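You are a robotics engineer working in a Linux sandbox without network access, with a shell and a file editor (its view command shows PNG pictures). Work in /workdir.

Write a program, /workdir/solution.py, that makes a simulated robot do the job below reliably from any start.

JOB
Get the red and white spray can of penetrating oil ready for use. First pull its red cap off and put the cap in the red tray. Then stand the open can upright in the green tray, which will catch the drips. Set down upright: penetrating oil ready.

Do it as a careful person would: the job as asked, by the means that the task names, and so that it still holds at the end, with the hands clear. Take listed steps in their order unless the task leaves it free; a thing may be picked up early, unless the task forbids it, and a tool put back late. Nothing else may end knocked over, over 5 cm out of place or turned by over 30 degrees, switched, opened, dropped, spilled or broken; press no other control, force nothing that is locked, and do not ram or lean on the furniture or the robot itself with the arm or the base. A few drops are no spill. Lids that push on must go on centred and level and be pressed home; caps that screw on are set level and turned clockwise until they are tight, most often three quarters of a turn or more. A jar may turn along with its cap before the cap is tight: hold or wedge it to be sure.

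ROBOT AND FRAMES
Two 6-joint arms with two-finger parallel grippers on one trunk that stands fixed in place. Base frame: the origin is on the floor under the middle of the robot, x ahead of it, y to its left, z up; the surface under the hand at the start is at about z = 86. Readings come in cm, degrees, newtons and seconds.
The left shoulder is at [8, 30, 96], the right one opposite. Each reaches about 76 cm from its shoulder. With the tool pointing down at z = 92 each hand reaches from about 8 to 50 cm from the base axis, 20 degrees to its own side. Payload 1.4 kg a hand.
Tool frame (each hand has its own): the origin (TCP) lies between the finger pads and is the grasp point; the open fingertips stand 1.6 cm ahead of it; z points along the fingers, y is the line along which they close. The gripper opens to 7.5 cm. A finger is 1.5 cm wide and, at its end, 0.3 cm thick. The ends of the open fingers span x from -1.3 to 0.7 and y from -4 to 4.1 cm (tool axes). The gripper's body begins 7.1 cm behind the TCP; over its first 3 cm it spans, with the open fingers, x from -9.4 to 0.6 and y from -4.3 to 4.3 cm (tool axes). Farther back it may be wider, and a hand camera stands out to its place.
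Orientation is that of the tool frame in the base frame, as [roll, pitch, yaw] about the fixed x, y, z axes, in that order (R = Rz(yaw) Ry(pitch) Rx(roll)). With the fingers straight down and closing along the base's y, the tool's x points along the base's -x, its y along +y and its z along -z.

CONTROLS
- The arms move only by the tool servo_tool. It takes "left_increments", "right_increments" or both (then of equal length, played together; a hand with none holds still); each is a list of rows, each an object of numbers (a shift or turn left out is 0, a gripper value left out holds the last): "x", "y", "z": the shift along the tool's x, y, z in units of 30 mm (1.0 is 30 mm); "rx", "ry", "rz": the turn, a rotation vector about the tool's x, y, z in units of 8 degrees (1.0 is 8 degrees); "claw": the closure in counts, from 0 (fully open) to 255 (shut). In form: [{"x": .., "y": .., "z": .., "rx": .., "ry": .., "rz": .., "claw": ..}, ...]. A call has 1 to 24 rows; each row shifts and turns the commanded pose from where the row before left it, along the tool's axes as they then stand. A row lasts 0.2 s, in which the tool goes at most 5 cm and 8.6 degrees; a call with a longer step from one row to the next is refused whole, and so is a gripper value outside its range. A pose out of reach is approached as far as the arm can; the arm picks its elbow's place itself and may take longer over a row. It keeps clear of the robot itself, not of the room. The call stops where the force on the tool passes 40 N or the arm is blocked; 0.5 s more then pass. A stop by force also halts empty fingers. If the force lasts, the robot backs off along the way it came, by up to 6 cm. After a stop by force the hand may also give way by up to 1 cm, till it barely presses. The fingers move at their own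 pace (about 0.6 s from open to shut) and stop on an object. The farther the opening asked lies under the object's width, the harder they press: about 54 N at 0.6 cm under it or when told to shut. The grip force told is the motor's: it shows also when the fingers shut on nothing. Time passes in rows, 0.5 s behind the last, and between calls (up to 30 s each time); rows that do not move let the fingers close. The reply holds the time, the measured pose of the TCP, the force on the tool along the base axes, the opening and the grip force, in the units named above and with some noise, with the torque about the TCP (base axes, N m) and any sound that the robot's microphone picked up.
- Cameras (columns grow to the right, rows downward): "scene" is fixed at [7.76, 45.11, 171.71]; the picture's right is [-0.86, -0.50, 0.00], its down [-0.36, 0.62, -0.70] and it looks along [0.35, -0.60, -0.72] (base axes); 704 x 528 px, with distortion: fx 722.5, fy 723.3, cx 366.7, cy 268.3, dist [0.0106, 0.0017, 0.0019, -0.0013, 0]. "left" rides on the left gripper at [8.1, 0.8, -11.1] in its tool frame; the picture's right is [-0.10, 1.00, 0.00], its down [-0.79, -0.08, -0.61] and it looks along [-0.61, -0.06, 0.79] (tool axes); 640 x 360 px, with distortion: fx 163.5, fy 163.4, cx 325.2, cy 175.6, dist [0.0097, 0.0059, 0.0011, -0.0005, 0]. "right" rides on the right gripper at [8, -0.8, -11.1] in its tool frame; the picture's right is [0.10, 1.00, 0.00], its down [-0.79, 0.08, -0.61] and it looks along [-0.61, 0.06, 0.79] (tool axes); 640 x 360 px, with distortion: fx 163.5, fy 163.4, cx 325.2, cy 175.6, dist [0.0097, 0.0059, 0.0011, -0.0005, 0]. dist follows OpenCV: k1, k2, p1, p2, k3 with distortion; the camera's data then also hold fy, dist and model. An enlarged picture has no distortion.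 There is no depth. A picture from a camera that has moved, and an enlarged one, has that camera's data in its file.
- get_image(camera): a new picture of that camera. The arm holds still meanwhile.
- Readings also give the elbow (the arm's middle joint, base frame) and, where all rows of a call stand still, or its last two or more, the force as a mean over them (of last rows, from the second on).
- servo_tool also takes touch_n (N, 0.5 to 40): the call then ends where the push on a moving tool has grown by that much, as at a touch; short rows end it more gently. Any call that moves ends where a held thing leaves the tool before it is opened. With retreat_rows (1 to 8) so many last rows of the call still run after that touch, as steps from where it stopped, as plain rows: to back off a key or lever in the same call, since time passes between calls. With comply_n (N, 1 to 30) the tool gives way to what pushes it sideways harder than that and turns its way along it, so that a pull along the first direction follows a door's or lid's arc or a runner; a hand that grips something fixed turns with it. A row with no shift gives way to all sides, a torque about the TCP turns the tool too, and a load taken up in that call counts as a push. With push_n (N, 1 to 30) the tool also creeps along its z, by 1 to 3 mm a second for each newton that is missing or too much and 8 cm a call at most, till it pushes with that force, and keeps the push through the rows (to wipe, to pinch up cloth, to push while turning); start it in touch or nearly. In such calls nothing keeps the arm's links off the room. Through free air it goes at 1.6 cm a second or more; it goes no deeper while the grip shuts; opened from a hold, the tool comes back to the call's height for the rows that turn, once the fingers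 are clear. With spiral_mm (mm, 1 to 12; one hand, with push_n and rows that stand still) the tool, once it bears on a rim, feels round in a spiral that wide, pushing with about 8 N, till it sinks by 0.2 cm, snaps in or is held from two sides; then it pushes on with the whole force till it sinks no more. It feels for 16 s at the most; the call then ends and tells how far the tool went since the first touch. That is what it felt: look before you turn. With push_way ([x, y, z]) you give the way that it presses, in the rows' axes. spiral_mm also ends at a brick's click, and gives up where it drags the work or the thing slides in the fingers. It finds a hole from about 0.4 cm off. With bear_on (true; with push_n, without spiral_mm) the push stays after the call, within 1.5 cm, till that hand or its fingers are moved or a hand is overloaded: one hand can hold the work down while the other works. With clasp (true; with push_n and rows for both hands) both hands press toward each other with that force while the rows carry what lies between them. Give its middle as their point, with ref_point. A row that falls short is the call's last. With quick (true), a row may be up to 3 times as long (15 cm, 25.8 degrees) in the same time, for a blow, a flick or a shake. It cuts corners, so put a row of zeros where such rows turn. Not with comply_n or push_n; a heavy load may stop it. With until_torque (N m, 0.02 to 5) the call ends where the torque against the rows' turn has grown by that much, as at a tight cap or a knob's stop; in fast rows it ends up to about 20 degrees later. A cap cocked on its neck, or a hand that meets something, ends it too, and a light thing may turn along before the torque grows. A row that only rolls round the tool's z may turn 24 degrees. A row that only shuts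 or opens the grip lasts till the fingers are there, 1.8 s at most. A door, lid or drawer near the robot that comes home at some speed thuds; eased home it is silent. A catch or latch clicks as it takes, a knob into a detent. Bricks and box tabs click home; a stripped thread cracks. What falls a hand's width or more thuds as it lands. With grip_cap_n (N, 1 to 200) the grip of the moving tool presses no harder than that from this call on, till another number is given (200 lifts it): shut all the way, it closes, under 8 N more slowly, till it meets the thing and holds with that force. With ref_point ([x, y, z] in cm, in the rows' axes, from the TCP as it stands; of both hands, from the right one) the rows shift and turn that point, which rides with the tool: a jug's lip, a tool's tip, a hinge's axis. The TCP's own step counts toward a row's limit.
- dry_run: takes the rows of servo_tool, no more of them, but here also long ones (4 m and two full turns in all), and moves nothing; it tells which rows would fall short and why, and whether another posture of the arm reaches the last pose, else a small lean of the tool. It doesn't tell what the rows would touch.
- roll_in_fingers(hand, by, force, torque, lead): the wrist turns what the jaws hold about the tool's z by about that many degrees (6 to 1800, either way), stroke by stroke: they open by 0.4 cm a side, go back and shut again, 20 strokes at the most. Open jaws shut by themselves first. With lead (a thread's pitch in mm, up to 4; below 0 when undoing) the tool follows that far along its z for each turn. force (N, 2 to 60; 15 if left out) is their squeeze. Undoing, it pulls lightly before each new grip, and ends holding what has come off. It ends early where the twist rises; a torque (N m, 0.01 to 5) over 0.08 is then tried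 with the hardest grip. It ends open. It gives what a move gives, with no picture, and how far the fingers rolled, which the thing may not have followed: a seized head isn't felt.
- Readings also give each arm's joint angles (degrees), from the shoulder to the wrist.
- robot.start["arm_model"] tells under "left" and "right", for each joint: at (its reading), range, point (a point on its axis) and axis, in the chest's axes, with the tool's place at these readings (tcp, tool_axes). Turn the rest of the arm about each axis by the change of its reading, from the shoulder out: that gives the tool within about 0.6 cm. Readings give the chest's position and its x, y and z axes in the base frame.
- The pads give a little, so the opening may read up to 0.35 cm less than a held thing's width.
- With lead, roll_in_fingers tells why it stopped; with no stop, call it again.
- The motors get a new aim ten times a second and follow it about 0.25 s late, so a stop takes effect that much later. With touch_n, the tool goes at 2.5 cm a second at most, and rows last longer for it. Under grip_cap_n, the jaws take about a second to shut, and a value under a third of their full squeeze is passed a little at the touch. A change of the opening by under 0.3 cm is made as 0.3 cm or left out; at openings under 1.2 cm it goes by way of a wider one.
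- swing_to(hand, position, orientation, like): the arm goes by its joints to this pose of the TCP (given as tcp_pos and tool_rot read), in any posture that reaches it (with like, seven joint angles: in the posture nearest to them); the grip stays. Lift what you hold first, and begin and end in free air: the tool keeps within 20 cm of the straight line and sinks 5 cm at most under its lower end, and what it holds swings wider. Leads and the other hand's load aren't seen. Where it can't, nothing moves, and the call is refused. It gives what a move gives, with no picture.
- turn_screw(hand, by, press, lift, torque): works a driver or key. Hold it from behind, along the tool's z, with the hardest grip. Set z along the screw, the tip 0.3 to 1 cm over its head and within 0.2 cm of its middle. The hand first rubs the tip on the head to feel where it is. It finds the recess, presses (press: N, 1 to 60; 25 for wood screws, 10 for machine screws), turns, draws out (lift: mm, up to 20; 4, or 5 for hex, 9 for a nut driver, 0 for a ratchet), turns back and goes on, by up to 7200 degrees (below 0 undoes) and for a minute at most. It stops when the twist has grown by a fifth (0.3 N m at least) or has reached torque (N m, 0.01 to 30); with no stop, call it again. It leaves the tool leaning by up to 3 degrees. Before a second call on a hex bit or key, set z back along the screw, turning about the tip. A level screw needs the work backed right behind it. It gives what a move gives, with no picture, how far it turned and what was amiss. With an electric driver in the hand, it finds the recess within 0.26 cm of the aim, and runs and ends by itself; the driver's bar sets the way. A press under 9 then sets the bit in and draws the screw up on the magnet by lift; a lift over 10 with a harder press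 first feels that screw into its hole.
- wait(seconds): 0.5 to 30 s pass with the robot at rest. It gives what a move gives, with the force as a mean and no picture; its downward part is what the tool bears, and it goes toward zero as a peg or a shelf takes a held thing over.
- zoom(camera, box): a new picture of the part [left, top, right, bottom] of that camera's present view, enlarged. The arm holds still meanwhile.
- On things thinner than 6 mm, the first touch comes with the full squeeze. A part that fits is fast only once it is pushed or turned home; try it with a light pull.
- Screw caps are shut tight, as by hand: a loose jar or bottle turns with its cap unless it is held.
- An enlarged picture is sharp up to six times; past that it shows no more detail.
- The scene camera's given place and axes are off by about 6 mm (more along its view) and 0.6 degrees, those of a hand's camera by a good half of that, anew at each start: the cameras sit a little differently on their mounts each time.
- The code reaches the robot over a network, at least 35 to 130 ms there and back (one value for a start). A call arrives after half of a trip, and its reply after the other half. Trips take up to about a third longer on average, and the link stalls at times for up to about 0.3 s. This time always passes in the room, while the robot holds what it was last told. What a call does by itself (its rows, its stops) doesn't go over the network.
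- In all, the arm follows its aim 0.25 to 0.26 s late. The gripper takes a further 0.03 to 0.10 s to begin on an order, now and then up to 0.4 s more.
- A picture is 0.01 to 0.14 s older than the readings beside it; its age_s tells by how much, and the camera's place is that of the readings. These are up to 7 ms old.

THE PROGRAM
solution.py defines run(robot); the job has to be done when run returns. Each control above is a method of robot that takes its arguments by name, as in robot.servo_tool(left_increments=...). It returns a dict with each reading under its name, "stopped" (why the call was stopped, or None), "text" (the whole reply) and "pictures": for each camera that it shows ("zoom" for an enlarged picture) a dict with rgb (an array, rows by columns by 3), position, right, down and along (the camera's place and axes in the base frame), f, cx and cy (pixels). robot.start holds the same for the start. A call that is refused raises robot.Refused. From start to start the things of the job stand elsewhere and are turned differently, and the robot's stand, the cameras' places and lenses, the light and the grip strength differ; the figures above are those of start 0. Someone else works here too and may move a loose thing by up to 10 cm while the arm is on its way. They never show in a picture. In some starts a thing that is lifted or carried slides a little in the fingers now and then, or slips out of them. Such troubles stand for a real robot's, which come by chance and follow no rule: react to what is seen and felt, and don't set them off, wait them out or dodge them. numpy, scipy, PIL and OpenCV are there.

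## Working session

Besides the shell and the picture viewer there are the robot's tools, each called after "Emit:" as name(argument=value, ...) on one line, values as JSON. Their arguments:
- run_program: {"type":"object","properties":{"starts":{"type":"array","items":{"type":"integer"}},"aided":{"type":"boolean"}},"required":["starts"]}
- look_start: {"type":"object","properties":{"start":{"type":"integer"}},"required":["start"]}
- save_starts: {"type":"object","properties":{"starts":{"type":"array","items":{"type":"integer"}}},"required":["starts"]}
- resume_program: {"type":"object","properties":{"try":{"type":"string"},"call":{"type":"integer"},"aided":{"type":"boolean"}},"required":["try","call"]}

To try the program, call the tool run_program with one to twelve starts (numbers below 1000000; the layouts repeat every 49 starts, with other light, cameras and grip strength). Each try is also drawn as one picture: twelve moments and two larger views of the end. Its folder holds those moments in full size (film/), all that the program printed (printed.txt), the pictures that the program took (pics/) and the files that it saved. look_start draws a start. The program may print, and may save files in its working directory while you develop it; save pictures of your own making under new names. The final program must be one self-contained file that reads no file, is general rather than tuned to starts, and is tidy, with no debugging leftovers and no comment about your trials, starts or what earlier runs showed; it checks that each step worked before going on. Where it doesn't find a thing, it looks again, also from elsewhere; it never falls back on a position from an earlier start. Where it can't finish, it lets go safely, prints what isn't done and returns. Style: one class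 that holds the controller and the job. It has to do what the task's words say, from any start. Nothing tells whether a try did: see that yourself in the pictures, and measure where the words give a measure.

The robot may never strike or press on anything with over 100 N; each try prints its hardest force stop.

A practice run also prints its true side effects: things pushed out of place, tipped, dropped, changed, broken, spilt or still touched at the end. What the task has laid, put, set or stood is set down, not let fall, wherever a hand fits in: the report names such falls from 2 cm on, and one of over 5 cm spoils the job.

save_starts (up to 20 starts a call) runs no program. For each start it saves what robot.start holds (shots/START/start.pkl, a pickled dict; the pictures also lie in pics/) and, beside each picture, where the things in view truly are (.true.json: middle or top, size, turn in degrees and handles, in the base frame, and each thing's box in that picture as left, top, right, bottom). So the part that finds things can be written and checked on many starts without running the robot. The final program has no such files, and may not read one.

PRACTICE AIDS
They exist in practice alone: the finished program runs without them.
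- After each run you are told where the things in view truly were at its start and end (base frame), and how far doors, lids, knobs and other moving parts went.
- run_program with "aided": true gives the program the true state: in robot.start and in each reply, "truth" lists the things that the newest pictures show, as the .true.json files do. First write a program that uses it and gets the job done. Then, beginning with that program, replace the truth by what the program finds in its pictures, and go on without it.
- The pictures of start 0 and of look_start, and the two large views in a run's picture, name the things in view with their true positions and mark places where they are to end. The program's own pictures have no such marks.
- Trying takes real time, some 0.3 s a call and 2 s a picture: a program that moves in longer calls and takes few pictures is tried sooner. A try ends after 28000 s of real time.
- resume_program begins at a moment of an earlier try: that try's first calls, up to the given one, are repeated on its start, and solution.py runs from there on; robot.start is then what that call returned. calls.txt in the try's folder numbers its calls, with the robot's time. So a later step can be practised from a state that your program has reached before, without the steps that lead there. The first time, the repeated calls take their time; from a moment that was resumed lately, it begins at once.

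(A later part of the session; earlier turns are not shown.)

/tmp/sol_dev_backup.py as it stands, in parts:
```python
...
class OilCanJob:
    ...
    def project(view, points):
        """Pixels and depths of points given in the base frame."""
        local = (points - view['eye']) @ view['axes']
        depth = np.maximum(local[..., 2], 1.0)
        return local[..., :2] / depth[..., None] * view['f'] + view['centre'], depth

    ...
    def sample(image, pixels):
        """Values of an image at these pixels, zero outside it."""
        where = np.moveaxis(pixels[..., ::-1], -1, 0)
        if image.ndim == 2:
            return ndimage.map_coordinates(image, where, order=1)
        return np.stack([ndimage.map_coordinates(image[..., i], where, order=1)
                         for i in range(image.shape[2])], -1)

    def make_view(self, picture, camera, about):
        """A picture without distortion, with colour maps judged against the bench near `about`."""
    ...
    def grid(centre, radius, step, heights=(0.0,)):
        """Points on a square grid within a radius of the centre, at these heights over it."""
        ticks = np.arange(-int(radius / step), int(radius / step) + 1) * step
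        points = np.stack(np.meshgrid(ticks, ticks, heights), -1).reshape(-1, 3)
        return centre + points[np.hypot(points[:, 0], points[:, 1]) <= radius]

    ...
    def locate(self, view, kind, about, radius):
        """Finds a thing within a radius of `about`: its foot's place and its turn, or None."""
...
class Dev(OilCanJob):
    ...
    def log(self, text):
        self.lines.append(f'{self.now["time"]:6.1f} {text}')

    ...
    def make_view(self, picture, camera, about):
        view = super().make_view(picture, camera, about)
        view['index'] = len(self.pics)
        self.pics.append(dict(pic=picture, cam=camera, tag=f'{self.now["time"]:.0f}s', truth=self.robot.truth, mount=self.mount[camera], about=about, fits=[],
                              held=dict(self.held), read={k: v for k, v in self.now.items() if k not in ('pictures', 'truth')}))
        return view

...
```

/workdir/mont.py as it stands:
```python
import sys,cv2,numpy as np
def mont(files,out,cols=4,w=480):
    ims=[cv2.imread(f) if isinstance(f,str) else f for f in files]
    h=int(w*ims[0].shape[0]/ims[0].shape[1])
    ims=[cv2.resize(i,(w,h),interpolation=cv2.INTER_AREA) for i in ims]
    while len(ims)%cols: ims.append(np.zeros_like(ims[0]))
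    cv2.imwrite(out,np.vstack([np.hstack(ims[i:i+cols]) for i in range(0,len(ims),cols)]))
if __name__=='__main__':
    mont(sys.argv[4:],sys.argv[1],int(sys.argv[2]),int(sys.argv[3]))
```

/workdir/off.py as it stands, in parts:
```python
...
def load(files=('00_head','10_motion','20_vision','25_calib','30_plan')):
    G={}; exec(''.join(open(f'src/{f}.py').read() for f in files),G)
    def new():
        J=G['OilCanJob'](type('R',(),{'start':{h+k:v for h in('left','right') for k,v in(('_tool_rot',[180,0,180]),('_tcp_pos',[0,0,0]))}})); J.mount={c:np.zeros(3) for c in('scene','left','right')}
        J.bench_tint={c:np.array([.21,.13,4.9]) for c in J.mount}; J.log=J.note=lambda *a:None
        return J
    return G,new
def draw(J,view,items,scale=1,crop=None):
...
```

View /workdir/v/a.png

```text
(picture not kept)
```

```bash
cd /workdir && cat > t_acc.py <<'EOF'
import pickle,numpy as np,sys
np.set_printoptions(precision=2,suppress=True,linewidth=200)
def T(e,n):
    t=[t for t in e['truth'] or [] if t['name']==n]
    return np.array(t[0]['centre'])-[0,0,t[0]['size'][2]/2] if t else None
for run in sys.argv[1:]:
    L=pickle.load(open(f'runs/{run}/log.pkl','rb')); last={}
    out=[]
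    for i,e in enumerate(L):
        for n in ('penetrating oil can','green pass tray','red reject tray','lid'):
            p=T(e,n)
            if p is not None:
                if 'tray' in n and n in last and np.linalg.norm(p-last[n])>0.25: out.append(f'#{i} {n[:3]} moved {(p-last[n])[:2]}')
                last[n]=p
        f=dict(e['fits'])
        if e['cam']=='right' and 'green' in f and 'open can' in f:
            d=f['green']['place']-f['open can']['place']; tr=last['green pass tray']-last['penetrating oil can']
            R=f['green']['turn']; d=d@R@np.array([[R[0,0],R[1,0],0],[R[0,1],R[1,1],0],[0,0,1]])
            out.append(f'#{i} rel err {d-tr} seen {f["green"]["seen"]:.2f}')
    print(run,'can off',(last['penetrating oil can']-last['green pass tray'])[:2],'cap off',(last['lid']-last['red reject tray'])[:2],'|',' ; '.join(out))
EOF
python t_acc.py 010_start{1,2,4,5,6,7,8}; sed -n '189,207p' runs/010_start5/log.txt | cut -c1-150
```

```text
010_start1 can off [1.4 0.7] cap off [ 0.1 -0.2] | #27 rel err [0.88 2.   0.37] seen 0.05 ; #31 rel err [-0.8  -0.76 -0.4 ] seen 0.42
010_start2 can off [0.8 0.5] cap off [ 0.2 -0.1] | #35 red moved [-0.2  0.4] ; #38 rel err [ 0.97  0.18 -0.34] seen 0.21 ; #42 rel err [-0.39 -0.58 -0.65] seen 0.46
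010_start4 can off [0.6 0. ] cap off [-0.2 -0.2] | #24 red moved [-0.6  0.7] ; #27 rel err [ 0.76  0.33 -0.31] seen 0.24 ; #31 gre moved [0.3 0. ] ; #31 rel err [ 1.47  2.47 -1.39] seen 0.53
010_start5 can off [-0.3 -1.6] cap off [0.  0.3] | #44 red moved [-0.6  0.3] ; #47 rel err [ 0.56 -0.37  0.2 ] seen 0.15 ; #51 gre moved [ 0.7 -0.1] ; #51 rel err [-1.74  1.14 -3.28] seen 0.13
010_start6 can off [0.3 0.2] cap off [-0.3 -0.3] | #14 gre moved [0.5 0.2] ; #27 rel err [ 0.43  1.2  -0.21] seen 0.23 ; #31 rel err [ 0.37 -1.53  0.14] seen 0.39
010_start7 can off [-1.1  1.2] cap off [-0.1 -0.6] | #25 red moved [-0.7  1.1] ; #28 rel err [-0.56  1.88  0.07] seen 0.01 ; #32 gre moved [0.3 0.1] ; #32 rel err [ 0.18 -0.06 -1.29] seen 0.39
010_start8 can off [ 0.6 -0.2] cap off [ 0.1 -0.6] | #22 red moved [-0.4  0.4] ; #25 rel err [ 0.41 -0.14  0.25] seen 0.21 ; #29 gre moved [0.6 0.3] ; #29 rel err [-2.07 -3.04  0.66] seen 0.40
 160.2   #47 right open can [ 37.64 -25.57  89.85] up [6.8 7.3] seen 0.64 score None err [-0.36 -0.77 -0.35] tilt 8
 160.2 grip right: red 1.00 moved [-0.14  0.11  0.1 ]
 160.2   #48 scene green [ 41.19 -20.86  86.  ] up [ 0. -0.] seen 0.85 score 0.99 err [ 0.49 -1.46 -0.  ]
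 160.2   #47 right green [ 40.83 -20.67  85.63] up [1.  1.9] seen 0.15 score None err [ 0.13 -1.27 -0.37]
 162.0 c135 r [ 40.47 -21.11  98.57] h50 p11 r-1 e[-0.29  0.06  0.15] F[-0. -1. -1.] gap 6.53 g50  
 162.0   #49 right open can [ 40.81 -20.68  90.31] up [1.2 1. ] seen 0.53 score None err [ 0.61  0.32 -0.39]
 162.0 grip right: red 1.00 moved [-0.1   0.08  0.06]
 163.6 c138 r [ 40.85 -21.17  96.28] h50 p11 r-1 e[ 0.09 -0.   -0.04] F[-0. -0.  0.] gap 6.53 g50  
 164.8 c139 r [ 40.71 -21.22  94.89] h50 p11 r-1 e[-0.05 -0.05 -0.03] F[-0. -1.  0.] gap 6.53 g51  
 166.0 c140 r [ 40.81 -21.23  94.53] h50 p11 r-1 e[ 0.1  -0.01  0.14] F[-0. -1. -0.] gap 6.53 g49  
 167.2 c141 r [ 41.01 -21.24  94.34] h50 p11 r-2 e[ 0.2  -0.01  0.31] F[-1. -1.  1.] gap 6.53 g50  
 168.3 c142 r [ 41.23 -21.15  94.39] h50 p10 r-3 e[0.22 0.09 0.55] F[-1. -1.  2.] gap 6.53 g50  
 168.3 set down error [0.8  0.01 0.1 ]
 170.6 c143 r [ 41.24 -21.22  94.39] h50 p10 r-3 F[-0. -0. -0.] gap 7.5 g0  
 172.5 c144 r [ 39.2  -23.68  96.82] h50 p9 r-4 e[ 0.21  0.22 -0.07] F[ 2.  1. -2.] gap 7.5 g0  
 174.1 c145 r [ 34.64 -28.6  101.04] h51 p24 r-0 e[-0.18  0.29  0.15] F[-1.  2. -2.] gap 7.5 g0  
 174.1   #51 right green [ 39.91 -18.56  83.56] up [0.4 1.5] seen 0.13 score 0.54 err [-1.49  0.94 -2.44]
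 174.1   #51 right open can [ 41.37 -21.2   87.3 ] up [0.  1.9] seen 0.29 score 0.65 err [ 0.27 -0.1   0.9 ]
 177.2 c147 r [ 26.1  -32.33 103.93] h-0 p45 r-1 e[ 0.1  -0.33 -0.07] F[ 0. -2. -3.] gap 7.5 g0  
```

```bash
cd /workdir && sed -n '33,39p;73,79p' runs/010_start5/log.txt | grep -v "#" | cut -c1-130; sed -n '36,45p' runs/010_start2/log.txt | cut -c1-140; cat > t_rel.py <<'EOF'
from off import *
from mont import mont
import sys
G,new=load(); ims=[]
def T(e,n):
    t=[t for t in e['truth'] or [] if t['name']==n]
    return np.array(t[0]['centre'])-[0,0,t[0]['size'][2]/2] if t else None
for s in (1,2,4,5,6,7,8):
    L=pickle.load(open(f'runs/010_start{s}/log.pkl','rb'))
    e=[e for e in L if e['cam']=='scene' and not e['fits']][0]
    J=new(); v=J.make_view(e['pic'],'scene',e['about'])
    can=T(e,'penetrating oil can'); tray=T(e,'green pass tray')
    g=J.locate(v,'green',np.r_[tray[:2]+1,86],14)
    c=J.locate(v,'open can',np.r_[can[:2]+[1,-1],can[2]],5)
    print(s,'green',g and (round(g['seen'],2),round(g['score'],2)),'can',c and (round(c['seen'],2),round(c['score'],2)),'z',can[2],'rel err',(g['place']-c['place'])-(tray-can) if g and c else None)
    ims.append(draw(J,v,[('green',g),('open can',c)],3,(440,440)))
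mont(ims,'v/a.png',4,440)
EOF
python t_rel.py
```

```text
  29.7 plan 9.0 8.3 pick 50.0 {'score': np.float64(0.7910894812241085), 'spot': array([46.5,  4. , 86. ]), 'stay': np.False_, 'rig
  32.1 c25 r [44.63  2.98 97.59] h50 p12 r-0 e[-0.11  0.11 -1.15] F[ 1.  0. -0.] gap 6.49 g50  
  33.2 c26 r [44.55  2.83 97.67] h50 p13 r-0 e[-0.19 -0.04 -1.07] F[ 3.  2. -1.] gap 6.49 g50  
  34.4 c27 r [44.44  2.69 97.72] h50 p13 r-0 e[-0.3  -0.18 -1.02] F[ 3.  3. -1.] gap 6.49 g50  
  59.9 plan 9.0 8.3 pick 50.0 {'score': np.float64(0.7859835665333983), 'spot': array([46.5,  4. , 86. ]), 'stay': np.False_, 'rig
  61.8 c52 r [43.04  1.55 95.16] h50 p17 r1 e[-0.74 -0.64 -4.05] F[-1. -1. -6.] gap 6.51 g51  
  63.8 c53 r [ 44.13   2.36 101.49] h50 p6 r-2 e[0.35 0.17 2.28] F[ 2.  0. -2.] gap 6.47 g50  
  65.0 c54 r [ 44.12   2.36 101.44] h50 p6 r-2 e[0.34 0.17 2.23] F[-2. -2.  1.] gap 6.47 g50  
  31.1 c25 r [62.42 -1.38 96.12] h0 p11 r1 e[-0.37 -0.2  -4.19] F[ 0.  1. -6.] gap 6.54 g59  
  32.7 c26 r [62.57 -1.28 98.87] h1 p9 r2 e[-0.22 -0.1  -1.44] F[-1. -1. -5.] gap 6.54 g59  
  33.8 c27 r [ 62.73  -1.2  100.08] h0 p7 r3 e[-0.06 -0.02 -0.23] F[ 3.  3. -6.] gap 6.54 g59  
  33.8   #11 right open can [63.69 -0.63 91.62] up [-1.  -3.3] seen 0.62 score None err [0.19 0.57 1.52] tilt 1
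  33.8 grip right: red 0.97 moved [ 0.26  0.14 -0.06]
  38.9 c29 r [ 48.38  12.32 104.87] h103 p4 r-4 e[ 1.23 -0.24  4.56] F[-2. -2. -1.] gap 6.36 g60  
  40.2 c30 r [ 47.87  12.59 104.68] h105 p5 r-5 e[0.72 0.03 4.37] F[-4. -4.  4.] gap 6.36 g58  
  41.6 c31 r [ 47.64  12.66 104.39] h106 p4 r-5 e[0.49 0.1  4.08] F[ 4. -0. 11.] gap 6.36 g59  
  41.6   #12 right open can [47.85 14.   95.99] up [-3.6 -5.4] seen 0.29 score None err [-1.25  0.1   9.69] tilt 7
  41.6 grip right: red 0.00 moved [ 0.07  0.23 -0.08]
1 green (np.float64(0.36), np.float64(0.61)) can (np.float64(0.49), np.float64(0.96)) z 91.2 rel err [-0.08 -0.29 -0.  ]
2 green (np.float64(0.7), np.float64(0.84)) can (np.float64(0.75), np.float64(0.99)) z 90.7 rel err [ 0.11 -0.53 -0.  ]
4 green (np.float64(0.56), np.float64(0.5)) can (np.float64(0.5), np.float64(0.49)) z 90.5 rel err [-0.2   0.03 -0.  ]
5 green (np.float64(0.76), np.float64(0.84)) can (np.float64(0.76), np.float64(1.0)) z 90.7 rel err [-0.14 -0.19 -0.  ]
6 green (np.float64(0.79), np.float64(0.72)) can (np.float64(0.52), np.float64(0.46)) z 91.60000000000001 rel err [-0.29 -0.02  0.  ]
7 green (np.float64(0.65), np.float64(0.79)) can (np.float64(0.73), np.float64(0.99)) z 91.2 rel err [-0.04 -0.08  0.  ]
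8 green (np.float64(0.67), np.float64(0.59)) can (np.float64(0.55), np.float64(0.55)) z 90.60000000000001 rel err [0.   0.01 0.  ]
```

View /workdir/v/a.png

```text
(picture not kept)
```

```bash
cd /workdir && cat > t_capin.py <<'EOF'
from off import *
from mont import mont
import sys
G,new=load(); A=[];B=[]
for s in (1,2,4,5,6,7,8):
    L=pickle.load(open(f'runs/010_start{s}/log.pkl','rb'))
    es=[e for e in L if e['cam']=='scene']; vals=[]
    for e,out in ((es[0],A),(es[-1],B)):
        J=new(); v=J.make_view(e['pic'],'scene',e['about'])
        t=J.locate(v,'red',np.array([54,20,86.]),25)
        out.append(draw(J,v,[],2) if 0 else cv2.resize(cv2.getRectSubPix(np.uint8(v['rgb'][...,::-1]),(130,130),tuple(map(float,J.project(v,t['place']+[0,0,2])[0]))),(270,270),interpolation=cv2.INTER_CUBIC))
        P=J.grid(t['place'],3.5,.25,[3.0]); vals.append(np.log(J.sample(v['rgb'],J.project(v,P)[0]).sum(1)+20))
    print(s,'std',vals[0].std().round(3),vals[1].std().round(3),'diff',np.abs(vals[0]-vals[1]).mean().round(3),(vals[0]-vals[1]).std().round(3), 'same', )
cv2.imwrite('v/a.png',np.vstack([np.hstack(A),np.hstack(B)]))
EOF
python t_capin.py
```

```text
1 std 0.068 0.25 diff 0.213 0.265 same
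2 std 0.135 0.309 diff 0.285 0.355 same
4 std 0.246 0.32 diff 0.402 0.478 same
5 std 0.087 0.226 diff 0.176 0.248 same
6 std 0.233 0.361 diff 0.506 0.555 same
7 std 0.151 0.311 diff 0.324 0.397 same
8 std 0.136 0.331 diff 0.354 0.384 same
```

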